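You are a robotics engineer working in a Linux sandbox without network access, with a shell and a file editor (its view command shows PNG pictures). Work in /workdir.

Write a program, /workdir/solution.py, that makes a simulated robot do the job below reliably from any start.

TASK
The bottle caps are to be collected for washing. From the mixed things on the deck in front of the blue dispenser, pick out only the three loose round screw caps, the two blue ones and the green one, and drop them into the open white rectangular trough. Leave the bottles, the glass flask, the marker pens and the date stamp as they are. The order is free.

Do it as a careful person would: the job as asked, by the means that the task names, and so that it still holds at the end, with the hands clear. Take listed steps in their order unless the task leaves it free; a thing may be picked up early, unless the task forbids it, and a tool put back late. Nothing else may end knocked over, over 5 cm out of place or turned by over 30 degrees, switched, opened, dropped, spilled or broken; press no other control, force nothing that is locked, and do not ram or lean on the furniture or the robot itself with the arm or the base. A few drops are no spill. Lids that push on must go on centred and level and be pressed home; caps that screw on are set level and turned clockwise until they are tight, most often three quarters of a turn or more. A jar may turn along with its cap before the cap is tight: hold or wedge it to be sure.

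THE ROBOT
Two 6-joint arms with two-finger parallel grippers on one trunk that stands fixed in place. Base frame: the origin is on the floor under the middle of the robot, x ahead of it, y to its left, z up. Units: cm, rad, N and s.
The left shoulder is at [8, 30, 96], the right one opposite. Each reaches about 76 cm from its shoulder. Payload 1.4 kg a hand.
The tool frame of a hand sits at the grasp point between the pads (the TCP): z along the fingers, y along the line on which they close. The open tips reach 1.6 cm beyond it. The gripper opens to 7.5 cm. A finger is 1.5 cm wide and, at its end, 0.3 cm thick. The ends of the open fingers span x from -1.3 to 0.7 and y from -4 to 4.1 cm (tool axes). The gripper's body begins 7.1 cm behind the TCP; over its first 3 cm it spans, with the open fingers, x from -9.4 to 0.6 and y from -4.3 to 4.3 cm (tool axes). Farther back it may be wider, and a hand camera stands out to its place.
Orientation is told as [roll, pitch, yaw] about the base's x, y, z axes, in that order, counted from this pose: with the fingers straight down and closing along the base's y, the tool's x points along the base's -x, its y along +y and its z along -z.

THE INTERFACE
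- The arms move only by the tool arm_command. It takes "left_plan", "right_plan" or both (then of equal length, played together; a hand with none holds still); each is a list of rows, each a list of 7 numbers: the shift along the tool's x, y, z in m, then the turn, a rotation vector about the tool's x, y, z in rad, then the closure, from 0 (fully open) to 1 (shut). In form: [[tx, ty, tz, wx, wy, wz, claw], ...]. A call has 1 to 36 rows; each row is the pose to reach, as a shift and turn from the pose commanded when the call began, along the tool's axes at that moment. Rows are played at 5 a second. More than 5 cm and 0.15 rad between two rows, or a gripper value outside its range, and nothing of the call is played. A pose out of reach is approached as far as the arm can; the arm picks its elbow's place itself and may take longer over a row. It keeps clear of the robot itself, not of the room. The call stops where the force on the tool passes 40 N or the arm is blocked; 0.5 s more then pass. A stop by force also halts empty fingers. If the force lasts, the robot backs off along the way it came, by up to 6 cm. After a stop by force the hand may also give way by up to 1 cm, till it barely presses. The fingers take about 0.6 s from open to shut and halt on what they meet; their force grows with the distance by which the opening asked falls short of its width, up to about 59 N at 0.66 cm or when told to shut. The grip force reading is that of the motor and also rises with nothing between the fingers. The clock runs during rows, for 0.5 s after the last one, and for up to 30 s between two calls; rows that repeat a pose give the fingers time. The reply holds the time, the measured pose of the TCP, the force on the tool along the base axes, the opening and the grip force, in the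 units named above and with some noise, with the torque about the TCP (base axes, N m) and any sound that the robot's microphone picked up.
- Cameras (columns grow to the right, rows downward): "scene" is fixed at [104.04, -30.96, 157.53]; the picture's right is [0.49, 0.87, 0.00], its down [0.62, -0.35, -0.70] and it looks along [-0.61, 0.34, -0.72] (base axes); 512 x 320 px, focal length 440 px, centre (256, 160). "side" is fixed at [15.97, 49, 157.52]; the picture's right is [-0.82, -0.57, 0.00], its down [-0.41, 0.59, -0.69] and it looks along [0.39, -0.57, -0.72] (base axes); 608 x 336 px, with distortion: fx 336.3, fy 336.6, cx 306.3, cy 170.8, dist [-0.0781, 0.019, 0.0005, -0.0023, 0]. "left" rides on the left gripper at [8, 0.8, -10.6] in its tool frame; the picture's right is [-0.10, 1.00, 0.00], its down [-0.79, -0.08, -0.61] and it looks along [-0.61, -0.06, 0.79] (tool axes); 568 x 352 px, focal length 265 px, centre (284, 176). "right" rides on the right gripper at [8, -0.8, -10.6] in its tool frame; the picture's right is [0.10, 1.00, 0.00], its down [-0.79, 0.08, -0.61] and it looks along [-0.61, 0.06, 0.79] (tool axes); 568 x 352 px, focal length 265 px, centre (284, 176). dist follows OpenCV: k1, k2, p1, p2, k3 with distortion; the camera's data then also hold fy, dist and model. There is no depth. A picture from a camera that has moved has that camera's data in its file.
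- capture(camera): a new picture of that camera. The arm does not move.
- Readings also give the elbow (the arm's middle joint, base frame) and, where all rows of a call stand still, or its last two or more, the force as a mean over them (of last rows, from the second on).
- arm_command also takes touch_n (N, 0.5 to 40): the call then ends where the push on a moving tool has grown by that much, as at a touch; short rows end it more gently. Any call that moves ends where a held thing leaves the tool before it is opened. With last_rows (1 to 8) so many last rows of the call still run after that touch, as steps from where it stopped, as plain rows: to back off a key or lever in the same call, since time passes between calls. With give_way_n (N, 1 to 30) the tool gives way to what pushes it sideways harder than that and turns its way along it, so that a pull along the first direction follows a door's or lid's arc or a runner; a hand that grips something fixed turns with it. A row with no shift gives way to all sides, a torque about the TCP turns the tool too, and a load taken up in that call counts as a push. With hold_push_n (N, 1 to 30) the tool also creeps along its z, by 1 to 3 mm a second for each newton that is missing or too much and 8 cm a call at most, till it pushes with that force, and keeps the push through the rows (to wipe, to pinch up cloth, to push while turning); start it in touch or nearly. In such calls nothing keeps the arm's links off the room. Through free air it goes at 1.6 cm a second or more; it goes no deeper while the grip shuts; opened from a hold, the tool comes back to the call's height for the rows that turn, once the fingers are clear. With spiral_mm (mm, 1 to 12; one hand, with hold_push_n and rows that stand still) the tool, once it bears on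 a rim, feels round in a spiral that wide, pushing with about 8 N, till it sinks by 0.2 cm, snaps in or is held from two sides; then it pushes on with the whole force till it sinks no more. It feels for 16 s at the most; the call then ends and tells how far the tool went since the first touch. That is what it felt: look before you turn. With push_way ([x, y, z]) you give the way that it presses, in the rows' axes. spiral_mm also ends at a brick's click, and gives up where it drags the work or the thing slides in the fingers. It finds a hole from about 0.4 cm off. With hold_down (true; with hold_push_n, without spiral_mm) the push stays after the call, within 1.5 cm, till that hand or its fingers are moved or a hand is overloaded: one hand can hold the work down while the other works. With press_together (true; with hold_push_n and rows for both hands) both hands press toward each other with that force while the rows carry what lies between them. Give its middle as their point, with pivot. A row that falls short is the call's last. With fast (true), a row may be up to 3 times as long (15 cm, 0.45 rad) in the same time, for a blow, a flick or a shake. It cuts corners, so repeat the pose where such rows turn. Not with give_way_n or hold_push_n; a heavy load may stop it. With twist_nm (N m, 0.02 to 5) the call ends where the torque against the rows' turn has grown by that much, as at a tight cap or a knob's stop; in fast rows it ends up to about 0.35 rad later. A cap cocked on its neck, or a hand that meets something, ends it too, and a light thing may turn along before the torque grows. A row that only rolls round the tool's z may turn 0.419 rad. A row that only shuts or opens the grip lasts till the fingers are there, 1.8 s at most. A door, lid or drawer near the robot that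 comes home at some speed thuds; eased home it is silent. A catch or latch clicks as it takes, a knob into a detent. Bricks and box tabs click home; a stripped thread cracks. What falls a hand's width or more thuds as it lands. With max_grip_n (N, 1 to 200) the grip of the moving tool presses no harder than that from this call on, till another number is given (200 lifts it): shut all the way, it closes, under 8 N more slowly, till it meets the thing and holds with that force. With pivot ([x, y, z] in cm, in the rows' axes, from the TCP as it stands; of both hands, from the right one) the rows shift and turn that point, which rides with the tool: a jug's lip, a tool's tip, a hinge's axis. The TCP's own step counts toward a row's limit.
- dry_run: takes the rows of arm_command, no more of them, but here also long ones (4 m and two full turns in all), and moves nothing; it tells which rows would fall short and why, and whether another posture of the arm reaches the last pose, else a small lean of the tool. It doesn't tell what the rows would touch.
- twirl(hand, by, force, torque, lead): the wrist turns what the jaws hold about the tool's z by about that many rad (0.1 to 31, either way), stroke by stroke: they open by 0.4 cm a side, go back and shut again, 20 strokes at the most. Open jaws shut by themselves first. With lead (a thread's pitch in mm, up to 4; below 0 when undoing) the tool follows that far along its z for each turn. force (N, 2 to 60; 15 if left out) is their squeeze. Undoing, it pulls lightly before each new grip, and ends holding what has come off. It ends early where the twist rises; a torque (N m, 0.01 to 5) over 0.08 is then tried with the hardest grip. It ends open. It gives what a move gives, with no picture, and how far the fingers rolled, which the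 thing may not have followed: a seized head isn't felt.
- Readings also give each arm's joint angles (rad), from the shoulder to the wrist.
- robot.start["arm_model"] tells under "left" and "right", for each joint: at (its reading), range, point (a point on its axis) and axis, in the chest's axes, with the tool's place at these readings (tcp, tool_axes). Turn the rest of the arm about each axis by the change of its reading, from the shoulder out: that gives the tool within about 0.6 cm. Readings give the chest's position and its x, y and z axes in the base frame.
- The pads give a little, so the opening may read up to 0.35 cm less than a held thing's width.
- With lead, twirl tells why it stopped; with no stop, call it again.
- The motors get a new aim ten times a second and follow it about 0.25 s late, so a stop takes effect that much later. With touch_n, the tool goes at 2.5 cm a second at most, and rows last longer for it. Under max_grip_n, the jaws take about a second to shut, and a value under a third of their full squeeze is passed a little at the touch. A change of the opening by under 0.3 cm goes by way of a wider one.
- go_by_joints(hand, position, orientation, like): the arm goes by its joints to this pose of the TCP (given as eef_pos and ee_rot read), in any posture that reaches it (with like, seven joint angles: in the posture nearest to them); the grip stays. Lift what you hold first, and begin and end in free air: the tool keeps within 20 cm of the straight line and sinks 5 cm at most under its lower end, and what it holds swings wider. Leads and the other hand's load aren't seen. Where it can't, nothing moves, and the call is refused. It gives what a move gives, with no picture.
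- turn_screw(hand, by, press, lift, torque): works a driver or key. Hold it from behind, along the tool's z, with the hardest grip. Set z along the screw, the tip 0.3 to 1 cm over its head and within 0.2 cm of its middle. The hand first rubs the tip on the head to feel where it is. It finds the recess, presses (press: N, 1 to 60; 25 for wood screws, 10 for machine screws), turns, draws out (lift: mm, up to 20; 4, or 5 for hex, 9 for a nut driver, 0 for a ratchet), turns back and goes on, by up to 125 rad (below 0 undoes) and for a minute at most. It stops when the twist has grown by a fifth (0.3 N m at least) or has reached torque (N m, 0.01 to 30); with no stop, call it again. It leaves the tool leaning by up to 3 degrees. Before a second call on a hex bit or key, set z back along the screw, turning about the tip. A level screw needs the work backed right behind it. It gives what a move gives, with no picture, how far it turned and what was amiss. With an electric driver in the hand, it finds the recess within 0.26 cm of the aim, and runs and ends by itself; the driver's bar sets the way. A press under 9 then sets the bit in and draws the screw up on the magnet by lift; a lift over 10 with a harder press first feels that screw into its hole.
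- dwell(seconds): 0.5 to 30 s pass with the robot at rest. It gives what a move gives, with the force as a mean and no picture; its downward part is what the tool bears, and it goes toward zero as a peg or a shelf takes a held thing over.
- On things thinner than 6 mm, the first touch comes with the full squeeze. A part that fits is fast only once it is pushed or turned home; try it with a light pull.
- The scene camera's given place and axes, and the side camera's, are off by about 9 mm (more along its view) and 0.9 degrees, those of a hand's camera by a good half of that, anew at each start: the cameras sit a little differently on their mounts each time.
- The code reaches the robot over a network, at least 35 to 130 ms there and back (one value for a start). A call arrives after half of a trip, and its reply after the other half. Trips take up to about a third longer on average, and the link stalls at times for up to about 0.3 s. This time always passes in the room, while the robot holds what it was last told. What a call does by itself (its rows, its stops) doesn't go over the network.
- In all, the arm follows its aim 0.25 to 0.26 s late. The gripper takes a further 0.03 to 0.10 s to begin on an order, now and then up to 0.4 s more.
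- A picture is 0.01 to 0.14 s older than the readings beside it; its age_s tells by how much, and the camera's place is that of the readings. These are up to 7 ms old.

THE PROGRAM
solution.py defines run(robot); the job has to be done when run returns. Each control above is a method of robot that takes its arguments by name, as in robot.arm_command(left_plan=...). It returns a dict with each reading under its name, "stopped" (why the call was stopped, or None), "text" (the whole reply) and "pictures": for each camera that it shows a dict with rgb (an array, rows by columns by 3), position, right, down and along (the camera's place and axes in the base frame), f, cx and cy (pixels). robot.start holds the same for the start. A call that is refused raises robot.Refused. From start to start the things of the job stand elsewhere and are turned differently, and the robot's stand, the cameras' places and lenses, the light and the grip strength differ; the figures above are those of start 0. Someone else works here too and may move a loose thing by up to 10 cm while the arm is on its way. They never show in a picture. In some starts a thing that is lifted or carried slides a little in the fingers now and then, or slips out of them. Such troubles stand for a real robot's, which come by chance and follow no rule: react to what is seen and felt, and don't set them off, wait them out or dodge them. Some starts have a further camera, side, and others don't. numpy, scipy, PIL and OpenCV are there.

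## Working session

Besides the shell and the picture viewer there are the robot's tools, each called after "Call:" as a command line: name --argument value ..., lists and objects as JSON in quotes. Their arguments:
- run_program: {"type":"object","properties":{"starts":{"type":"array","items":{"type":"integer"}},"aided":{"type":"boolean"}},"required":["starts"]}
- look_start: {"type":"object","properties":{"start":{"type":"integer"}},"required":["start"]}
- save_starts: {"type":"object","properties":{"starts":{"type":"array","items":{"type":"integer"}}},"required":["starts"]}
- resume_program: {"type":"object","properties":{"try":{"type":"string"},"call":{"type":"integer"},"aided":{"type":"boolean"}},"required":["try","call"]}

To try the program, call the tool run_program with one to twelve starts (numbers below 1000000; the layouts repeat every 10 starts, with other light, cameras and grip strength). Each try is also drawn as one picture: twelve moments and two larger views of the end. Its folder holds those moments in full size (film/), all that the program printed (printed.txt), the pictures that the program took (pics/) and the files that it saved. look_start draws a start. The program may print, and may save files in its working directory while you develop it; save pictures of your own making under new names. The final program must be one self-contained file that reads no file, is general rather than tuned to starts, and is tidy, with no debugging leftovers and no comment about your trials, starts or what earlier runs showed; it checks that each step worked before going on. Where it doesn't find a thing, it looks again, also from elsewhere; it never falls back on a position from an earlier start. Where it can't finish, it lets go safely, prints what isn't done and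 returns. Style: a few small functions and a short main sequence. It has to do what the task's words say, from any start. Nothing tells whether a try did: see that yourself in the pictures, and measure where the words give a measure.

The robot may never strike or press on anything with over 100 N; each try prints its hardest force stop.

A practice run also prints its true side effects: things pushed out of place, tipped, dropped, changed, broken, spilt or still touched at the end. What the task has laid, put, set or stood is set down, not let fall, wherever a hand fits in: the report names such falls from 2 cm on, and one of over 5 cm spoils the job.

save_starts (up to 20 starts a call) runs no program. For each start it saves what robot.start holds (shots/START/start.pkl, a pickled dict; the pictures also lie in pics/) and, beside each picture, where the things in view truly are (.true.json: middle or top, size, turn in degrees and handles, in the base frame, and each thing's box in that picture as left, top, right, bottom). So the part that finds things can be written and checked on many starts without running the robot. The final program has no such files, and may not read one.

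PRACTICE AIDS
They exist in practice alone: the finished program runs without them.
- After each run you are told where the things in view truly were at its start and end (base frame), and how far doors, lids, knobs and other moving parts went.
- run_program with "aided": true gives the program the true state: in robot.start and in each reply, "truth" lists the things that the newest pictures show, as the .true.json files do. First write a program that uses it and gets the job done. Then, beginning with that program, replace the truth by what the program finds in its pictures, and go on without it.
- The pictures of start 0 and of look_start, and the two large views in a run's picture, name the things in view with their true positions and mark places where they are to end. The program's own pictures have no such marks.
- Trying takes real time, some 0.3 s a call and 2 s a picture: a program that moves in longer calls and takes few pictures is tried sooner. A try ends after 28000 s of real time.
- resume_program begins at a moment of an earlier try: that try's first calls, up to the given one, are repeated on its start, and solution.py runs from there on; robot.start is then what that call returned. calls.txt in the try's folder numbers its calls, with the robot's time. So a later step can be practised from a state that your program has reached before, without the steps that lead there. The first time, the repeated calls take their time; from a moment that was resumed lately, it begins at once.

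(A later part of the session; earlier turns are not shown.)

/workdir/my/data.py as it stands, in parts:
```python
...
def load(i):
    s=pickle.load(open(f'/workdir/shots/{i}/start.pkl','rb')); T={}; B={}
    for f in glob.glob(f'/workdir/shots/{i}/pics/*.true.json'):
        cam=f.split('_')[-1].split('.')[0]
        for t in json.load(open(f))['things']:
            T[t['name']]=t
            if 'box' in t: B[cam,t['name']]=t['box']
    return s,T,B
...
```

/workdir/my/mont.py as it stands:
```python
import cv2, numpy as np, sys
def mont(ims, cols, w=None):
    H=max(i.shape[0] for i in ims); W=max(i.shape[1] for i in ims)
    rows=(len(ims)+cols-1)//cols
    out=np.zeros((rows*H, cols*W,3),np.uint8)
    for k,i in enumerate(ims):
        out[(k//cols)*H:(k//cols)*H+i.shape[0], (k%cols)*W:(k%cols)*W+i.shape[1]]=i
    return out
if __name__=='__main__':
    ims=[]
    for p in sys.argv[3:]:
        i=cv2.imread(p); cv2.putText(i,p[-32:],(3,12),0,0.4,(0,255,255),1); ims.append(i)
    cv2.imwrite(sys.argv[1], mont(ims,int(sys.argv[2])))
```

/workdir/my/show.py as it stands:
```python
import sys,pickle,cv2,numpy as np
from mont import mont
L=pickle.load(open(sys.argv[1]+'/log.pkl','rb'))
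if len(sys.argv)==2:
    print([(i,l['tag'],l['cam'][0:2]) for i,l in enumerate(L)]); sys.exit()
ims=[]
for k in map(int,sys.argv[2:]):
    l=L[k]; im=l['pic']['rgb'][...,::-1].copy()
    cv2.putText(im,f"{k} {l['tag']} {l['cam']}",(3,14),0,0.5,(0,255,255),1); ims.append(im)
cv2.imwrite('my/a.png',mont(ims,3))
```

```bash
cd /workdir; sed -n '/^sterile/,$p' runs/010_start7/dev.txt | grep -v park | cut -c1-150;  cat > my/z.py <<'E'
import pickle,numpy as np
np.set_printoptions(precision=2,suppress=True,linewidth=170)
L=pickle.load(open('runs/010_start8/log.pkl','rb'))
for l in L:
    if l['cam'] in('left','right'): print(l['tag'],l['place'],l['aim'],np.degrees([np.arccos(-l['axes'][2,2]),np.arccos(-l['aim_axes'][2,2])]),l['q'],l['truth'][l['name']]['centre'])
E
python3 my/z.py | head -17; python3 my/show.py runs/010_start7 | tr -d "' "
```

```text
sterile water bottle cap right r 67.4 trough r 71.8 t 103.0
  back 8 lean 47.5 miss [-0.17  0.02  0.38] seen [(0.81, array([ 2.96,  0.32, -0.97]))]
  back 2.5 lean 55.0 miss [-0.17  0.03 -0.14] seen [(0.85, array([ 2.26, -0.01, -0.13]))]
  back 0 lean 53.0 miss [0.48 0.12 0.48] seen [(0.9, array([ 2.25, -0.13, -0.  ]))]
  back 0 lean 53.0 miss [ 0.18  0.14 -0.72] seen []
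  SETBACK not seen None 113.6
  lies [73.0, -23.0, 86.8] 0
sterile water bottle cap right r 67.4 trough r 71.8 t 119.9
  back 8 lean 47.5 miss [-0.44 -0.17  0.17] seen [(0.77, array([ 2.82,  0.4 , -0.93]))]
  back 2.5 lean 54.5 miss [0.38 0.1  0.37] seen [(0.81, array([ 2.02,  0.18, -0.09]))]
  back 0 lean 52.5 miss [0.13 0.13 0.11] seen [(0.9, array([ 2.32,  0.17, -0.08]))]
  width 3.39
  carry 9 r 68.8 lean 48.4 err [ 2.18  0.24 -0.18] w 3.39 [63.5, -12.1, 94.3] 5
  carry 4 r 68.8 lean 51.8 err [ 2.08  0.24 -0.42] w 3.39 [67.8, -10.8, 96.1] 1
  SETBACK stopped in row 4 (right hand): the held thing left the tool; the commanded pose is now the measured one stopped in row 4 (right hand): the h
  lies [52.3, -6.7, 86.8] 0
sterile water bottle cap right r 51.8 trough r 71.8 t 144.0
  back 8 lean 34.4 miss [-0.09  0.14  0.44] seen [(1.0, array([ 2.47,  1.31, -1.42]))]
  back 2.5 lean 34.4 miss [-0.38 -0.2  -0.33] seen [(0.83, array([ 2.09,  0.7 , -0.71]))]
  back 0 lean 34.4 miss [0.21 0.11 0.27] seen [(0.9, array([ 1.99,  0.57, -0.51]))]
  back 0 lean 34.4 miss [0.42 0.19 0.04] seen [(0.9, array([ 1.94,  0.51, -0.5 ]))]
  width 2.68
  SETBACK slipped None 160.2
  lies [57.8, -13.4, 86.8] 180
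hover8 [49.71 -3.5  95.27] [49.8  -3.37 95.02] [34.61 34.38] [0.546, 0.553, 0.0, 1.293, 0.691, 1.573, 0.002] [57.0, 1.0, 87.0]
hover2.5 [55.35  0.89 92.96] [55.14  0.97 92.36] [35.07 34.38] [0.559, 0.918, 0.0, 0.77, 0.843, 1.571, 0.0] [57.0, 1.0, 87.0]
hover0 [56.67  2.01 89.23] [56.74  2.21 88.76] [34.61 34.38] [0.564, 1.04, 0.0, 0.684, 0.812, 1.571, 0.0] [57.0, 1.0, 87.0]
grip [56.86  2.19 89.06] [56.74  2.21 88.76] [34.89 34.38] [0.564, 1.052, 0.0, 0.67, 0.81, 1.571, 0.002] [57.0, 1.4, 87.0]
carry9 [60.26 -3.22 96.08] [60.4  -3.29 97.07] [46.98 48.7 ] [0.459, 0.789, 0.0, 0.981, 0.552, 1.573, -0.002] [60.5, -3.4, 93.8]
carry4 [64.77 -2.07 98.13] [64.96 -2.26 97.27] [52.31 51.  ] [0.445, 1.004, 0.0, 0.564, 0.661, 1.573, 0.0] [64.5, -2.4, 94.0]
carry0 [68.77 -0.5  95.67] [69.13 -0.54 95.57] [59.93 60.5 ] [0.44, 1.138, 0.0, 0.497, 0.461, 1.571, 0.0] [69.0, -0.6, 93.2]
carry0 [68.73 -0.44 93.91] [68.81 -0.62 93.37] [58.61 58.  ] [0.44, 1.154, 0.0, 0.518, 0.445, 1.573, 0.002] [69.0, -0.6, 91.5]
hover8 [54.75 13.8  95.04] [55.01 13.66 95.02] [34.09 34.38] [0.321, 0.574, 0.0, 1.267, 0.707, 1.571, 0.002] [63.0, 11.0, 87.0]
hover2.5 [60.46 11.64 92.01] [60.29 11.4  91.55] [35.12 34.38] [0.325, 0.862, 0.0, 0.908, 0.759, 1.569, 0.0] [63.0, 11.0, 87.0]
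hover0 [61.83 10.95 88.42] [62.01 10.66 88.05] [34.49 34.38] [0.328, 0.969, 0.0, 0.852, 0.717, 1.569, 0.0] [63.0, 11.0, 87.0]
hover0 [62.35 10.82 88.63] [62.35 10.72 88.17] [35.18 34.38] [0.328, 0.988, 0.0, 0.81, 0.728, 1.569, 0.0] [63.0, 11.0, 87.0]
grip [62.45 10.74 88.36] [62.35 10.72 88.17] [34.89 34.38] [0.328, 1.005, 0.0, 0.787, 0.74, 1.567, 0.002] [62.9, 10.8, 87.0]
carry9 [60.45 -2.28 96.82] [60.66 -2.49 96.36] [48.82 48.7 ] [0.534, 0.935, 0.0, 0.705, 0.649, 1.569, 0.003] [61.1, -2.3, 95.4]
carry4 [64.88 -4.8  95.61] [65.07 -4.94 94.96] [57.93 57.5 ] [0.534, 1.098, 0.0, 0.552, 0.482, 1.571, 0.003] [65.6, -5.0, 94.1]
carry0 [68.05 -6.68 93.24] [68.43 -6.7  93.16] [65.89 66.5 ] [0.534, 1.22, 0.0, 0.513, 0.26, 1.571, 0.002] [68.9, -6.9, 91.8]
carry0 [68.27 -6.64 92.74] [68.49 -6.57 92.36] [66.18 66.  ] [0.532, 1.229, 0.0, 0.518, 0.241, 1.571, 0.002] [69.0, -7.0, 91.3]
[(0,park,sc),(1,park,si),(2,hover8,ri),(3,hover2.5,ri),(4,hover0,ri),(5,grip,ri),(6,carry9,ri),(7,carry9,sc),(8,carry9,si),(9,carry4,ri),(10,park,sc),(11,park,si),(12,hover8,ri),(13,park,sc),(14,park,si),(15,hover8,ri),(16,park,sc),(17,park,si),(18,hover8,le),(19,hover2.5,le),(20,hover0,le),(21,grip,le),(22,carry9,le),(23,carry9,sc),(24,carry9,si),(25,carry4,le),(26,park,sc),(27,park,si),(28,hover8,ri),(29,hover2.5,ri),(30,hover0,ri),(31,grip,ri),(32,carry9,ri),(33,carry9,sc),(34,carry9,si),(35,carry4,ri),(36,carry0,ri),(37,carry0,ri),(38,park,sc),(39,park,si),(40,hover8,ri),(41,hover2.5,ri),(42,hover0,ri),(43,hover0,ri),(44,park,sc),(45,park,si),(46,hover8,ri),(47,hover2.5,ri),(48,hover0,ri),(49,grip,ri),(50,carry9,ri),(51,carry9,sc),(52,carry9,si),(53,carry4,ri),(54,park,sc),(55,park,si),(56,hover8,ri),(57,hover2.5,ri),(58,hover0,ri),(59,hover0,ri),(60,grip,ri),(61,carry9,ri),(62,park,sc),(63,park,si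)]
```

```bash
cd /workdir && ls && ls my runs && cat my/vis.py
```

```text
my
pics
runs
shots
solution.py
start0
my:
a.png
arm.py
armlib.py
b.png
data.py
mont.py
probe.py
probe2.py
show.py
vis.py
z.py

runs:
002_start3
003_start3
007_start0
007_start3
008_start0
008_start3
009_start3
010_start1
010_start2
010_start4
010_start5
010_start6
010_start7
010_start8
010_start9
import cv2
import numpy as np
from scipy import ndimage
from scipy.optimize import least_squares
from scipy.spatial.transform import Rotation

DECK = 86.0
CAP_HEIGHT = {"blue": 2.0, "green": 1.7}
CAP_RADII = {"blue": (2.3, 2.1), "green": (1.9,)}
TROUGH = np.array([12.7, 8.5, 4.0])
AREA = np.array([[46.0, -42.0], [92.0, 36.0]])


def unit(v):
    return v / np.linalg.norm(v, axis=-1, keepdims=True)


def sample(image, uv):
    """Bilinear values of an image at pixel places; NaN outside of it."""
    return ndimage.map_coordinates(image, [uv[..., 1], uv[..., 0]], order=1, cval=np.nan)


class View:
    """A picture, white-balanced, together with its camera."""

    def __init__(self, picture):
        self.origin = np.array(picture["position"], float)
        self.axes = np.array([picture[k] for k in ("right", "down", "along")], float)
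        self.focal = np.array([picture["f"], picture.get("fy", picture["f"])])
        self.middle = np.array([picture["cx"], picture["cy"]]) - 0.5
        self.dist = np.array(picture.get("dist", np.zeros(5)), float)
        rgb = np.asarray(picture["rgb"], np.float32)
        light = rgb.sum(2)
        self.rgb = rgb / np.median(rgb[light >= np.percentile(light, 70)], axis=0)
        self.grey = self.rgb.mean(2)

    def project(self, points):
        local = (points - self.origin) @ self.axes.T
        x, y = np.moveaxis(local[..., :2] / np.maximum(local[..., 2:], 0.1), -1, 0)
        k1, k2, p1, p2, k3 = self.dist
        r2 = x * x + y * y
        gain = 1 + np.polyval([k3, k2, k1, 0], np.minimum(r2, 2)) + 2 * (p1 * y + p2 * x)
        return np.stack([x * gain + p2 * r2, y * gain + p1 * r2], -1) * self.focal + self.middle

    def ray(self, uv):
        flat = ((np.array(uv) - self.middle) / self.focal).reshape(1, 1, 2)
        return np.append(cv2.undistortPoints(flat, np.eye(3), self.dist), 1) @ self.axes

    def at_height(self, ray, z):
        return self.origin + ray * (z - self.origin[2]) / min(ray[2], -1e-3)

    def colour(self, name):
        """How much of this colour each pixel holds, and where it clearly rules."""
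        main = {"green": 1, "blue": 2}[name]
        rgb = cv2.GaussianBlur(self.rgb, (0, 0), 0.6)
        own, rest = rgb[..., main], np.delete(rgb, main, 2)
        tint = (own - rest.max(2)) / (own + rest.max(2) + 0.12)
        return own - rest.mean(2), (tint > 0.085).astype(np.float32)


def cylinder(radius, height):
    turn = np.linspace(0, 2 * np.pi, 40, endpoint=False)
    return np.array([[radius * np.cos(a), radius * np.sin(a), z]
                     for a in turn for z in (-height / 2, height / 2)])


def outline(pixels, count=48):
    """Evenly spread points and outward normals round the hull of the pixels."""
    hull = cv2.convexHull(pixels.astype(np.float32))[:, 0].astype(float)
    hull = np.vstack([hull, hull[:1]])
    run = np.append(0, np.cumsum(np.linalg.norm(np.diff(hull, axis=0), axis=1)))
    at = np.linspace(0, run[-1], count, endpoint=False)
    points = np.stack([np.interp(at, run, hull[:, k]) for k in (0, 1)], 1)
    tangent = unit(np.roll(points, -1, 0) - np.roll(points, 1, 0))
    return points, tangent[:, ::-1] * [1, -1]


def colour_edges(view, amount, mask, points, normals, reach):
    """Where the colour ends along each normal, and which of these edges are clean."""
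    steps = np.arange(-reach, reach + 0.1, 0.5)
    inside = sample(mask, points[:, None] + steps[:, None] * normals[:, None])
    ends = (inside[:, :-1] >= 0.5) & (inside[:, 1:] < 0.5)
    nearest = np.argmin(np.where(ends, np.abs(steps[:-1]), np.inf), axis=1)
    rough = points + steps[nearest, None] * normals
    across = rough[:, None] + np.arange(-2, 3, 0.5)[:, None] * normals[:, None]
    profile = sample(amount, across)
    share = np.clip(profile / np.maximum(profile[:, :2].mean(1, keepdims=True), 0.02), 0, 1)
    edges = rough + (share.sum(1) * 0.5 - 2.25)[:, None] * normals
    beyond = np.nan_to_num(sample(view.grey, rough + 3 * normals))
    return edges, ends.any(1) & np.isfinite(edges[:, 0]) & (beyond > 0.42 * np.percentile(beyond, 80))


def fit_cylinder(view, amount, mask, shape, centre):
    """Fits an upright cylinder to a patch of colour. Gives its centre and a quality, 0 to 1."""
    for reach in (0.5, 0.3, 0.15, 0.15):
        points, normals = outline(view.project(centre + shape))
        size = np.ptp(points, axis=0).mean() / 2
        edges, clean = colour_edges(view, amount, mask, points, normals, 2 + reach * size)
        if clean.sum() < 16:
            return centre, 0.0

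        def misfit(c):
            support = (view.project(c + shape) @ normals[clean].T).max(0)
            return (edges[clean] * normals[clean]).sum(1) - support

        slack = 0.6 + 0.025 * size
        fit = least_squares(misfit, centre, loss="cauchy", f_scale=slack * (1 + 4 * reach) / 2, max_nfev=12)
        centre = fit.x
    middle = points.mean(0)
    filled = np.nan_to_num(sample(mask, middle + np.multiply.outer([0.25, 0.5, 0.75], points - middle)))
    return centre, (np.abs(fit.fun) < slack).sum() / len(points) * filled.mean()


def find_caps(view, colour, radius):
    """Centres of the cap shapes of this colour, ranged by their size as if of this radius."""
    amount, mask = view.colour(colour)
    shape, level = cylinder(radius, CAP_HEIGHT[colour]), DECK + CAP_HEIGHT[colour] / 2
    depth = cv2.GaussianBlur(cv2.distanceTransform(mask.astype(np.uint8), cv2.DIST_L2, 5), (0, 0), 1.5)
    found = []
    for v, u in np.argwhere((depth == ndimage.maximum_filter(depth, 9)) & (depth > 2)):
        ray = view.ray((u, v))
        guess = view.at_height(ray, level)
        width = np.ptp(view.project(guess + shape), axis=0).min() / 2
        if not (0.4 < depth[v, u] / width < 1.6 and on_deck(guess, 10)):
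            continue
        centre, quality = fit_cylinder(view, amount, mask, shape, guess)
        if quality > 0.2:
            found.append((quality, centre))
    best = []
    for quality, centre in sorted(found, key=lambda f: -f[0]):
        if all(np.linalg.norm(centre - other) > radius for _, other in best):
            best.append((quality, centre))
    return best


def on_deck(point, margin=0):
    return np.all((point[:2] > AREA[0] - margin) & (point[:2] < AREA[1] + margin))


def spin(yaw):
    return np.array([[np.cos(yaw), -np.sin(yaw)], [np.sin(yaw), np.cos(yaw)]])


def rim_scores(view, middle, yaw, span, step):
    """How well the trough's bright rim fits at each place of a square grid turned by yaw."""
    half = np.round((TROUGH[:2] - 0.4) / 2 / step).astype(int)
    axis = np.arange(-round(span / step) - half[0], round(span / step) + half[0] + 1) * step
    grid = middle + np.stack(np.meshgrid(axis, axis, indexing="ij"), -1) @ spin(yaw).T
    uv = view.project(np.dstack([grid, np.full(grid.shape[:2], DECK + TROUGH[2])])).astype(np.float32)
    top = np.log(cv2.remap(view.grey, uv, None, cv2.INTER_CUBIC).clip(0.25))
    gap, sides = round(0.5 / step), []
    for k in (0, 1):
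        rises = [np.tanh((top - np.roll(top, s, k)) / 0.07) for s in (gap, -gap)]
        ridge = (rises[0] + rises[1] + np.minimum(*rises)) / 3
        line = ndimage.uniform_filter1d(ridge, 2 * (half[1 - k] - gap) + 1, axis=1 - k)
        line = np.max([np.roll(line, s, k) - 1.2 * (s * step) ** 2 for s in range(-gap, gap + 1)], 0)
        sides += [np.roll(line, s, k) for s in (half[k], -half[k])]
    inner = (slice(half[0], -half[0]),) * 2
    return np.mean(np.maximum(sides, -0.1), 0)[inner], grid[inner]


def best_rim(view, middle, yaws, span, step):
    best = (-1.0, middle, 0.0)
    for yaw in yaws:
        scores, grid = rim_scores(view, middle, yaw, span, step)
        at = np.unravel_index(scores.argmax(), scores.shape)
        best = max(best, (scores[at], grid[at], yaw), key=lambda b: b[0])
    return best


def find_trough(view):
    """The best fit of the trough's rim in a picture: score, middle and yaw."""
    _, middle, yaw = best_rim(view, AREA.mean(0), np.radians(np.arange(0, 180, 4)), 24, 0.25)
    return best_rim(view, middle, yaw + np.radians(np.arange(-4, 5)), 1, 0.125)
```

```bash
cd /workdir && cat my/arm.py my/probe.py my/data.py my/show.py my/mont.py
```

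```text
FINGERS_DOWN = np.diag([-1.0, 1.0, -1.0])
LEANS = np.radians(np.arange(0, 72, 0.5))
UP = np.array([0.0, 0.0, 1.0])
FULL_OPENING = 7.5


class Setback(Exception):
    """A step did not work out; the job is looked at afresh."""


def hand_axes(heading, lean):
    return Rotation.from_euler("ZY", np.stack([heading, -lean], -1)).as_matrix() @ FINGERS_DOWN


class Arm:
    def __init__(self, robot, side):
        self.robot, self.side, self.reading = robot, side, robot.start
        model = robot.start["arm_model"][side]
        joints = np.array(model["point"]) + robot.start["chest position"]
        self.base, self.shoulder_z = joints[0, :2], joints[1, 2]
        self.shoulder_out = np.linalg.norm(joints[1, :2] - self.base)
        self.links = np.linalg.norm(joints[[3, 4]] - joints[[1, 3]], axis=1)
        self.wrist = np.array(model["tool_axes"]) @ (np.array(model["point"][4]) - model["tcp"])
        self.wrist_link = (joints[5] - joints[4]) @ model["tool_axes"][2]
        self.aim, self.aim_axes, self.home = self.place, self.axes, self.place
        self.claw = 0.0

    @property
    def place(self):
        return np.array(self.reading[self.side + "_eef_pos"])

    @property
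    def axes(self):
        return Rotation.from_euler("xyz", self.reading[self.side + "_ee_rot"]).as_matrix() @ FINGERS_DOWN

    @property
    def opening(self):
        return self.reading[self.side + "_grip_width"]

    def polar(self, point):
        x, y = np.moveaxis(point[..., :2] - self.base, -1, 0)
        return np.hypot(x, y), np.arctan2(y, x)

    def from_polar(self, radius, bearing, z):
        return np.stack([self.base[0] + radius * np.cos(bearing), self.base[1] + radius * np.sin(bearing), z], -1)

    def least_lean(self, point, swing=0.0, spare=0.3):
        """The least outward lean of the hand with which the arm reaches each point; NaN if none does."""
        radius, z, swing = (np.asarray(a)[..., None] for a in (self.polar(point)[0], point[..., 2], swing))
        sin, cos = np.sin(LEANS), np.cos(LEANS)
        behind, aside = -self.wrist[2] - self.wrist_link, -self.wrist[0]
        back, rise = behind * sin - aside * cos, behind * cos + aside * sin
        ahead, across = radius - back * np.cos(swing), back * np.sin(swing)
        pitch = np.arctan2(-cos, sin * np.cos(swing + np.arctan2(across, ahead)))
        out = np.hypot(ahead, across) - self.shoulder_out - self.wrist_link * np.cos(pitch)
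        up = z + rise - self.shoulder_z - self.wrist_link * np.sin(pitch)
        span, (upper, fore) = np.hypot(out, up), self.links
        forearm = np.arctan2(up, out) - np.arccos(np.clip((span**2 + fore**2 - upper**2) / (2 * span * fore), -1, 1))
        fits = (span < upper + fore - spare) & (forearm - pitch < 1.72)
        return np.where(fits.any(-1), LEANS[fits.argmax(-1)], np.nan)

    def play(self, places, axes, **options):
        rows = [[*(self.aim_axes.T @ (p - self.aim) / 100), *Rotation.from_matrix(self.aim_axes.T @ a).as_rotvec(),
                 self.claw] for p, a in zip(places, axes)]
        self.reading = self.robot.arm_command(**{self.side + "_plan": rows + rows[-1:]}, **options)
        self.aim, self.aim_axes = places[-1], axes[-1]
        if self.reading["stopped"] or "out of reach" in self.reading["text"]:
            self.aim, self.aim_axes = self.place, self.axes
            raise Setback(self.reading["stopped"] or "a pose was out of reach")

    def move(self, goal, swing=0.0, lean=0.3, step=2.5):
        """Sweeps round the shoulder to the goal, leaning the hand at least as far as the reach needs."""
        radius, bearing = self.polar(np.array([self.aim, goal]))
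        heading = np.arctan2(-self.aim_axes[0, 1], self.aim_axes[1, 1])
        ends = np.array([radius, bearing, [self.aim[2], goal[2]], [heading - bearing[0], swing],
                         [np.arccos(-self.aim_axes[2, 2]), np.fmax(lean, self.least_lean(goal, swing))]])
        radius, bearing, z, swings, leans = np.linspace(*ends.T, 300).T
        places = self.from_polar(radius, bearing, z)
        needed = self.least_lean(places, swings)
        if np.isnan(needed[-1]):
            raise Setback("a pose was out of reach")
        angles = np.stack([bearing + swings, np.fmax(leans, needed)], 1)
        travel, turn = (np.linalg.norm(np.diff(a, axis=0), axis=1) for a in (places, angles))
        effort = np.cumsum(np.maximum(travel / step, turn / 0.08) + 1e-6)
        count = min(int(effort[-1]) + 1, 35)
        rows = 1 + np.searchsorted(effort, np.linspace(0, effort[-1], count + 1)[1:])
        self.play(places[rows], hand_axes(*angles[rows].T))

    def grip(self, opening):
        self.claw = float(np.clip(1 - opening / FULL_OPENING, 0, 1))
        self.play([self.aim] * 3, [self.aim_axes] * 3, max_grip_n=25)

import pickle
LOG=[]
OUT=open('dev.txt','w')
def say(*a): print(*a,file=OUT,flush=True)
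def run(robot):
    np.set_printoptions(precision=2,suppress=True)
    arms={s:Arm(robot,s) for s in ('left','right')}
    T={t['name']:t for t in robot.start['truth']}
    def shot(a,tag,cam=None):
        r=robot.capture(camera=cam or a.side)
        for t in r['truth']:
            if t['name'] in T and np.linalg.norm(np.subtract(t['centre'],T[t['name']]['centre']))>0.5 and t['name']!=held[0]: say('   MOVED',t['name'],T[t['name']]['centre'],t['centre'],t['yaw'],t['tilt'],'at',tag,a.reading['t'])
            T[t['name']]=t
        pic=r['pictures'][cam or a.side]
        LOG.append(dict(tag=tag,side=a.side,cam=cam or a.side,pic=pic,truth=dict(T),fresh=[t['name'] for t in r['truth']],place=a.place,axes=a.axes,opening=a.opening,aim=a.aim,aim_axes=a.aim_axes,name=cur[0],q=a.reading[a.side+'_joint angles']))
        return View(pic)
    def park(a):
        a.move(a.from_polar(30,a.polar(a.aim)[1],94.),lean=0.15)
        goal=a.from_polar(27,0.,94.)
        a.reading=robot.go_by_joints(hand=a.side,position=list(goal),orientation=[0,-0.15,0]); a.aim,a.aim_axes=goal,hand_axes(0.,0.15)
        say('  park',a.reading['t'],a.place-a.aim)
    held=[None]; cur=[None]
    for a in arms.values(): park(a)
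    shot(a,'park','scene'); shot(a,'park','side')
    for name,col,r in (('narrow blue screw cap','blue',2.1),('wide blue screw cap','blue',2.3),('sterile water bottle cap','green',1.9)):
      for attempt in range(3):
        cur[0]=name
        c=np.array(T[name]['centre']); tr=np.array(T['white reagent trough']['centre'])
        ok=[a for a in arms.values() if a.polar(c)[0]<69.8] or [min(arms.values(),key=lambda a:a.polar(c)[0])]
        a=min(ok,key=lambda a:a.polar(tr)[0]); H=CAP_HEIGHT[col]
        say(name,a.side,'r',a.polar(c)[0].round(1),'trough r',a.polar(tr)[0].round(1),'t',a.reading['t'])
        done=False
        try:
            a.claw=0
            a.move(a.from_polar(36,a.polar(c)[1],97.))
            for back,up in ((8,7),(2.5,3),(0,0),(0,0)):
                rad,b=a.polar(c); u=np.array([np.cos(b),np.sin(b),0])
                lean=max(a.least_lean(c-0.7*u+UP*1.2),0.6)
                g=c-u*(1.6*np.sin(lean)-0.7*np.cos(lean)+0.1)+UP*(0.3-H/2+1.6*np.cos(lean)+0.7*np.sin(lean))
                g=g-back*u+up*UP
                if back==0 and np.linalg.norm(g-a.place)<0.35: break
                if back==0: a.claw=1-(2*r+2)/7.5
                a.move(g+((a.aim-a.place) if back<8 else 0),lean=lean,step=2.5 if back==8 else 1.2)
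                v=shot(a,f'hover{back}')
                f=[(q,p) for q,p in find_caps(v,col,r) if q>0.4 and np.linalg.norm(p-c)<4.5]
                say('  back',back,'lean',np.degrees(lean).round(1),'miss',a.place-g,'seen',[(round(float(q),2),p-T[name]['centre']) for q,p in f])
                if not f: raise Setback('not seen')
                c=f[0][1]
            err=c-T[name]['centre']
            a.grip(0); held[0]=name; shot(a,'grip')
            off=a.axes.T@(c-a.place)
            a.move(a.aim+UP*6.5-u*2.5,lean=lean,step=1.5); say('  width',a.opening)
            t=T['white reagent trough']; tr=np.array(t['centre'])
            S=np.array([[x,y] for x in np.linspace(-3.4,3.4,9) for y in np.linspace(-1.3,1.3,3)])@spin(np.radians(t['yaw'])).T+tr[:2]
            rr=a.polar(S)[0]; cost=np.maximum(rr-73,0)*5-0.1*rr
            for n in T:
                if 'cap' in n and n!=name: cost=cost+np.maximum(4.6-np.linalg.norm(S-T[n]['centre'][:2],axis=1),0)
            s=np.append(S[cost.argmin()],0); rad,b=a.polar(s); u=np.array([np.cos(b),np.sin(b),0])
            for back,z in ((9,95.),(4,94.),(0,92.3),(0,91.)):
                if back==0: z=max(z,91+(rad-73.5)*0.9)
                g=s-u*back+UP*z+err; g=g-a.axes@off+(a.aim-a.place)*(back<9)
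                a.move(g,lean=0.85,step=2.5 if back else 1.2); shot(a,f'carry{back}')
                if a.opening<3: raise Setback('slipped')
                if name in LOG[-1]['fresh']: err=a.place+a.axes@off-T[name]['centre']
                say('  carry',back,'r',rad.round(1),'lean',np.degrees(np.arccos(-a.axes[2,2])).round(1),'err',err,'w',a.opening,T[name]['centre'],T[name]['tilt'])
                if back==9: shot(a,'carry9','scene'); shot(a,'carry9','side')
            a.grip(2*r+1.2)
            a.move(a.aim+UP*3-u*1,step=1.5); done=True
        except Setback as e:
            say('  SETBACK',e,a.reading['stopped'],a.reading['t']); a.claw=0
        rad,b=a.polar(a.aim)
        a.move(a.from_polar(rad-6,b,97.)); park(a)
        shot(a,'park','scene'); held[0]=None; shot(a,'park','side'); say('  lies',T[name]['centre'],T[name]['tilt'])
        if done: break
    pickle.dump(LOG,open('log.pkl','wb'))
import pickle, json, glob, numpy as np
def load(i):
    s=pickle.load(open(f'/workdir/shots/{i}/start.pkl','rb')); T={}; B={}
    for f in glob.glob(f'/workdir/shots/{i}/pics/*.true.json'):
        cam=f.split('_')[-1].split('.')[0]
        for t in json.load(open(f))['things']:
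            T[t['name']]=t
            if 'box' in t: B[cam,t['name']]=t['box']
    return s,T,B
CAPN=['wide blue screw cap','narrow blue screw cap','sterile water bottle cap']
import sys,pickle,cv2,numpy as np
from mont import mont
L=pickle.load(open(sys.argv[1]+'/log.pkl','rb'))
if len(sys.argv)==2:
    print([(i,l['tag'],l['cam'][0:2]) for i,l in enumerate(L)]); sys.exit()
ims=[]
for k in map(int,sys.argv[2:]):
    l=L[k]; im=l['pic']['rgb'][...,::-1].copy()
    cv2.putText(im,f"{k} {l['tag']} {l['cam']}",(3,14),0,0.5,(0,255,255),1); ims.append(im)
cv2.imwrite('my/a.png',mont(ims,3))
import cv2, numpy as np, sys
def mont(ims, cols, w=None):
    H=max(i.shape[0] for i in ims); W=max(i.shape[1] for i in ims)
    rows=(len(ims)+cols-1)//cols
    out=np.zeros((rows*H, cols*W,3),np.uint8)
    for k,i in enumerate(ims):
        out[(k//cols)*H:(k//cols)*H+i.shape[0], (k%cols)*W:(k%cols)*W+i.shape[1]]=i
    return out
if __name__=='__main__':
    ims=[]
    for p in sys.argv[3:]:
        i=cv2.imread(p); cv2.putText(i,p[-32:],(3,12),0,0.4,(0,255,255),1); ims.append(i)
    cv2.imwrite(sys.argv[1], mont(ims,int(sys.argv[2])))
```

View /workdir/start0/pics/000_scene.png

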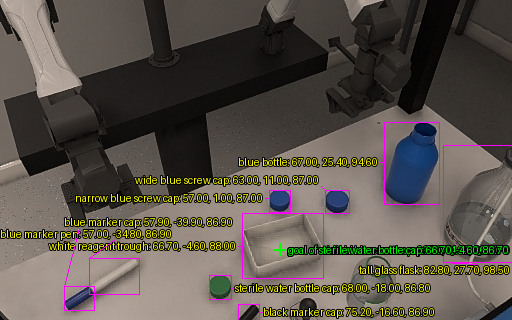

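```bash
cd /workdir && for s in 6 7; do python3 my/show.py runs/010_start$s; cat runs/010_start$s/dev.txt; done
```

```text
[(0, 'park', 'sc'), (1, 'park', 'si'), (2, 'hover8', 'ri'), (3, 'hover2.5', 'ri'), (4, 'hover0', 'ri'), (5, 'park', 'sc'), (6, 'park', 'si'), (7, 'hover8', 'ri'), (8, 'hover2.5', 'ri'), (9, 'hover0', 'ri'), (10, 'hover0', 'ri'), (11, 'grip', 'ri'), (12, 'carry9', 'ri'), (13, 'carry9', 'sc'), (14, 'carry9', 'si'), (15, 'carry4', 'ri'), (16, 'carry0', 'ri'), (17, 'carry0', 'ri'), (18, 'park', 'sc'), (19, 'park', 'si'), (20, 'hover8', 'le'), (21, 'hover2.5', 'le'), (22, 'hover0', 'le'), (23, 'hover0', 'le'), (24, 'grip', 'le'), (25, 'carry9', 'le'), (26, 'carry9', 'sc'), (27, 'carry9', 'si'), (28, 'carry4', 'le'), (29, 'carry0', 'le'), (30, 'carry0', 'le'), (31, 'park', 'sc'), (32, 'park', 'si'), (33, 'hover8', 'ri'), (34, 'hover2.5', 'ri'), (35, 'hover0', 'ri'), (36, 'park', 'sc'), (37, 'park', 'si'), (38, 'hover8', 'ri'), (39, 'hover2.5', 'ri'), (40, 'hover0', 'ri'), (41, 'park', 'sc'), (42, 'park', 'si'), (43, 'hover8', 'ri'), (44, 'hover2.5', 'ri'), (45, 'hover0', 'ri'), (46, 'park', 'sc'), (47, 'park', 'si')]
  park 2.4 [ 0.1  -0.02 -0.07]
  park 4.7 [ 0.01 -0.15 -0.02]
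narrow blue screw cap right r 64.0 trough r 72.0 t 4.7
  back 8 lean 39.5 miss [-0.16 -0.15  0.48] seen [(1.0, array([0.09, 0.97, 2.27]))]
  back 2.5 lean 42.5 miss [ 0.25 -0.06  0.11] seen [(1.0, array([-0.26,  1.05,  2.05]))]
  back 0 lean 41.5 miss [-0.02  0.08 -0.37] seen []
  SETBACK not seen None 14.0
  park 20.1 [ 0.05  0.   -0.1 ]
  lies [62.0, 1.0, 87.0] 0
narrow blue screw cap right r 64.0 trough r 72.0 t 20.1
  back 8 lean 39.5 miss [-0.22 -0.17  0.2 ] seen [(1.0, array([0.05, 0.95, 2.27]))]
  back 2.5 lean 42.5 miss [0.33 0.16 0.48] seen [(0.98, array([-0.29,  1.03,  2.08]))]
  back 0 lean 41.5 miss [ 0.04 -0.23 -0.25] seen [(0.58, array([-0.3 ,  1.27,  1.88]))]
  back 0 lean 41.5 miss [0.08 0.05 0.18] seen [(0.73, array([-0.54,  1.11,  2.08]))]
  width 4.07
  carry 9 r 72.9 lean 48.0 err [-0.41  0.31  1.74] w 4.06 [65.9, -6.8, 94.9] 6
  carry 4 r 72.9 lean 58.2 err [-0.61  0.36  1.65] w 4.06 [70.6, -6.1, 95.3] 16
  carry 0 r 72.9 lean 66.6 err [-0.7   0.38  1.81] w 4.06 [74.7, -4.9, 91.8] 24
  carry 0 r 72.9 lean 65.6 err [-0.71  0.68  1.57] w 4.06 [74.5, -5.0, 91.7] 23
  park 51.7 [ 0.16  0.06 -0.11]
  lies [74.5, 0.0, 88.7] 118
wide blue screw cap left r 64.9 trough r 75.4 t 2.4
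  back 8 lean 41.5 miss [-0.12  0.14  0.21] seen [(1.0, array([ 0.83, -0.7 , -0.14]))]
  back 2.5 lean 44.0 miss [0.21 0.14 0.35] seen [(0.79, array([ 0.78, -0.49,  0.  ]))]
  back 0 lean 43.5 miss [ 0.05 -0.18  0.09] seen [(0.69, array([ 0.7 , -0.22,  0.09]))]
  back 0 lean 43.5 miss [ 0.09 -0.25 -0.18] seen [(0.67, array([ 0.8 , -0.06,  0.12]))]
  width 4.49
  carry 9 r 74.0 lean 49.4 err [0.98 0.17 0.22] w 4.49 [62.5, -1.6, 95.3] 5
  carry 4 r 74.0 lean 61.5 err [1.13 0.5  0.47] w 4.49 [67.5, -4.4, 94.0] 17
  carry 0 r 74.0 lean 71.9 err [1.13 0.59 0.73] w 4.49 [70.9, -6.0, 92.5] 27
  carry 0 r 74.0 lean 70.2 err [1.1  0.49 0.7 ] w 4.49 [70.8, -5.5, 91.0] 26
  park 83.4 [ 0.13  0.01 -0.06]
  lies [70.7, -5.4, 87.4] 0
sterile water bottle cap right r 68.1 trough r 72.0 t 51.7
  back 8 lean 49.5 miss [-0.47  0.01  0.17] seen [(0.75, array([0.61, 0.47, 2.13]))]
  back 2.5 lean 52.5 miss [ 0.74 -0.    0.31] seen [(0.77, array([0.04, 0.75, 1.96]))]
  back 0 lean 51.0 miss [-0.06 -0.04 -0.24] seen []
  SETBACK not seen None 92.8
  park 98.9 [ 0.04 -0.03 -0.05]
  lies [73.0, -18.0, 86.8] 0
sterile water bottle cap right r 68.1 trough r 72.0 t 98.9
  back 8 lean 49.5 miss [-0.21 -0.16  0.26] seen [(0.77, array([0.55, 0.48, 2.12]))]
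  back 2.5 lean 52.0 miss [ 0.34 -0.1   0.3 ] seen [(0.79, array([-0.01,  0.73,  2.  ]))]
  back 0 lean 51.0 miss [-0.04  0.03  0.08] seen []
  SETBACK not seen None 107.8
  park 113.9 [ 0.2   0.03 -0.09]
  lies [73.0, -18.0, 86.8] 0
sterile water bottle cap right r 68.1 trough r 72.0 t 113.9
  back 8 lean 49.5 miss [-0.23 -0.28  0.17] seen [(0.79, array([0.58, 0.55, 2.13]))]
  back 2.5 lean 52.5 miss [0.41 0.06 0.38] seen [(0.77, array([0.05, 0.76, 1.97]))]
  back 0 lean 51.0 miss [-0.06 -0.    0.3 ] seen []
  SETBACK not seen None 122.7
  park 129.1 [ 0.1   0.03 -0.06]
  lies [73.0, -18.0, 86.8] 0
[(0, 'park', 'sc'), (1, 'park', 'si'), (2, 'hover8', 'ri'), (3, 'hover2.5', 'ri'), (4, 'hover0', 'ri'), (5, 'grip', 'ri'), (6, 'carry9', 'ri'), (7, 'carry9', 'sc'), (8, 'carry9', 'si'), (9, 'carry4', 'ri'), (10, 'park', 'sc'), (11, 'park', 'si'), (12, 'hover8', 'ri'), (13, 'park', 'sc'), (14, 'park', 'si'), (15, 'hover8', 'ri'), (16, 'park', 'sc'), (17, 'park', 'si'), (18, 'hover8', 'le'), (19, 'hover2.5', 'le'), (20, 'hover0', 'le'), (21, 'grip', 'le'), (22, 'carry9', 'le'), (23, 'carry9', 'sc'), (24, 'carry9', 'si'), (25, 'carry4', 'le'), (26, 'park', 'sc'), (27, 'park', 'si'), (28, 'hover8', 'ri'), (29, 'hover2.5', 'ri'), (30, 'hover0', 'ri'), (31, 'grip', 'ri'), (32, 'carry9', 'ri'), (33, 'carry9', 'sc'), (34, 'carry9', 'si'), (35, 'carry4', 'ri'), (36, 'carry0', 'ri'), (37, 'carry0', 'ri'), (38, 'park', 'sc'), (39, 'park', 'si'), (40, 'hover8', 'ri'), (41, 'hover2.5', 'ri'), (42, 'hover0', 'ri'), (43, 'hover0', 'ri'), (44, 'park', 'sc'), (45, 'park', 'si'), (46, 'hover8', 'ri'), (47, 'hover2.5', 'ri'), (48, 'hover0', 'ri'), (49, 'grip', 'ri'), (50, 'carry9', 'ri'), (51, 'carry9', 'sc'), (52, 'carry9', 'si'), (53, 'carry4', 'ri'), (54, 'park', 'sc'), (55, 'park', 'si'), (56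, 'hover8', 'ri'), (57, 'hover2.5', 'ri'), (58, 'hover0', 'ri'), (59, 'hover0', 'ri'), (60, 'grip', 'ri'), (61, 'carry9', 'ri'), (62, 'park', 'sc'), (63, 'park', 'si')]
  park 2.4 [0.02 0.03 0.04]
  park 4.7 [0.12 0.02 0.03]
narrow blue screw cap right r 61.7 trough r 71.8 t 4.7
  back 8 lean 34.5 miss [-0.06 -0.09  0.38] seen [(0.98, array([ 2.  ,  0.73, -0.94]))]
  back 2.5 lean 38.5 miss [-0.22  0.13 -0.04] seen [(0.92, array([ 1.88,  0.4 , -0.42]))]
  back 0 lean 38.5 miss [0.22 0.1  0.26] seen [(0.88, array([ 1.87,  0.32, -0.28]))]
  width 3.63
  carry 9 r 72.9 lean 51.3 err [1.95 0.06 0.1 ] w 3.63 [67.0, -9.8, 95.0] 11
  carry 4 r 72.9 lean 62.5 err [ 2.06 -0.06  0.13] w 3.63 [71.5, -8.4, 94.4] 23
  SETBACK a pose was out of reach None 21.1
  park 27.3 [ 0.16 -0.01 -0.02]
  lies [77.4, -6.4, 87.4] 180
narrow blue screw cap right r 75.2 trough r 71.8 t 27.3
  back 8 lean 71.5 miss [-0.2  -0.05  0.29] seen []
  SETBACK not seen None 32.5
  park 39.1 [ 0.29  0.   -0.03]
  lies [77.4, -6.4, 87.4] 180
narrow blue screw cap right r 75.2 trough r 71.8 t 39.1
  back 8 lean 71.5 miss [-0.3   0.02  0.16] seen []
  SETBACK not seen None 44.4
  park 51.0 [ 0.15 -0.06 -0.04]
  lies [77.4, -6.4, 87.4] 180
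wide blue screw cap left r 66.5 trough r 77.3 t 2.4
  back 8 lean 45.5 miss [0.02 0.1  0.33] seen [(1.0, array([ 0.81, -0.51,  1.05]))]
  back 2.5 lean 48.5 miss [0.05 0.1  0.33] seen [(0.81, array([ 0.65, -0.33,  0.86]))]
  back 0 lean 47.5 miss [ 0.15 -0.15  0.37] seen [(0.58, array([ 1.  , -0.33,  1.27]))]
  width 4.46
  carry 9 r 74.5 lean 52.1 err [ 0.58 -0.76  1.37] w 4.46 [63.1, -2.4, 95.4] 4
  carry 4 r 74.5 lean 62.6 err [ 0.39 -0.75  1.71] w 4.46 [67.1, -5.2, 94.0] 14
  SETBACK a pose was out of reach None 67.3
  park 73.6 [ 0.15  0.02 -0.06]
  lies [59.4, 2.0, 87.0] 180
wide blue screw cap right r 62.2 trough r 71.8 t 51.0
  back 8 lean 35.5 miss [-0.29 -0.21  0.2 ] seen [(1.0, array([ 1.94,  0.82, -0.81]))]
  back 2.5 lean 40.0 miss [0.1  0.24 0.29] seen [(0.83, array([ 1.83,  0.54, -0.28]))]
  back 0 lean 39.5 miss [0.11 0.23 0.15] seen [(0.71, array([ 1.79,  0.46, -0.16]))]
  width 4.27
  carry 9 r 70.8 lean 47.6 err [ 2.   -0.03 -0.29] w 4.27 [64.0, -8.9, 94.3] 173
  carry 4 r 70.8 lean 56.4 err [ 2.09 -0.08 -0.02] w 4.27 [68.5, -7.2, 95.0] 164
  carry 0 r 70.8 lean 65.8 err [ 2.2  -0.06  0.16] w 4.27 [72.6, -5.9, 92.2] 155
  carry 0 r 70.8 lean 66.4 err [ 2.16 -0.09  0.23] w 4.27 [72.9, -5.9, 91.5] 154
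  park 103.0 [ 0.2   0.   -0.01]
   MOVED narrow blue screw cap [77.4, -6.4, 87.4] [78.1, -6.4, 87.4] -149.0 180 at park 103.0
  lies [73.0, -6.2, 87.4] 180
sterile water bottle cap right r 67.4 trough r 71.8 t 103.0
  back 8 lean 47.5 miss [-0.17  0.02  0.38] seen [(0.81, array([ 2.96,  0.32, -0.97]))]
  back 2.5 lean 55.0 miss [-0.17  0.03 -0.14] seen [(0.85, array([ 2.26, -0.01, -0.13]))]
  back 0 lean 53.0 miss [0.48 0.12 0.48] seen [(0.9, array([ 2.25, -0.13, -0.  ]))]
  back 0 lean 53.0 miss [ 0.18  0.14 -0.72] seen []
  SETBACK not seen None 113.6
  park 119.9 [ 0.15  0.04 -0.03]
  lies [73.0, -23.0, 86.8] 0
sterile water bottle cap right r 67.4 trough r 71.8 t 119.9
  back 8 lean 47.5 miss [-0.44 -0.17  0.17] seen [(0.77, array([ 2.82,  0.4 , -0.93]))]
  back 2.5 lean 54.5 miss [0.38 0.1  0.37] seen [(0.81, array([ 2.02,  0.18, -0.09]))]
  back 0 lean 52.5 miss [0.13 0.13 0.11] seen [(0.9, array([ 2.32,  0.17, -0.08]))]
  width 3.39
  carry 9 r 68.8 lean 48.4 err [ 2.18  0.24 -0.18] w 3.39 [63.5, -12.1, 94.3] 5
  carry 4 r 68.8 lean 51.8 err [ 2.08  0.24 -0.42] w 3.39 [67.8, -10.8, 96.1] 1
  SETBACK stopped in row 4 (right hand): the held thing left the tool; the commanded pose is now the measured one stopped in row 4 (right hand): the held thing left the tool; the commanded pose is now the measured one 138.4
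  park 144.0 [ 0.24  0.02 -0.02]
  lies [52.3, -6.7, 86.8] 0
sterile water bottle cap right r 51.8 trough r 71.8 t 144.0
  back 8 lean 34.4 miss [-0.09  0.14  0.44] seen [(1.0, array([ 2.47,  1.31, -1.42]))]
  back 2.5 lean 34.4 miss [-0.38 -0.2  -0.33] seen [(0.83, array([ 2.09,  0.7 , -0.71]))]
  back 0 lean 34.4 miss [0.21 0.11 0.27] seen [(0.9, array([ 1.99,  0.57, -0.51]))]
  back 0 lean 34.4 miss [0.42 0.19 0.04] seen [(0.9, array([ 1.94,  0.51, -0.5 ]))]
  width 2.68
  SETBACK slipped None 160.2
  park 165.7 [ 0.14  0.03 -0.04]
  lies [57.8, -13.4, 86.8] 180
```

```bash
cd /workdir && PYTHONPATH=my python3 my/show.py runs/010_start6 4 10 11 35 12 15 && cp my/a.png my/b.png && PYTHONPATH=my python3 my/show.py runs/010_start7 4 5 48 49 59 60
```

```text
Traceback (most recent call last):
  File "/workdir/my/show.py", line 1, in <module>
    import sys,pickle,cv2,numpy as np
ModuleNotFoundError: No module named 'cv2'
```

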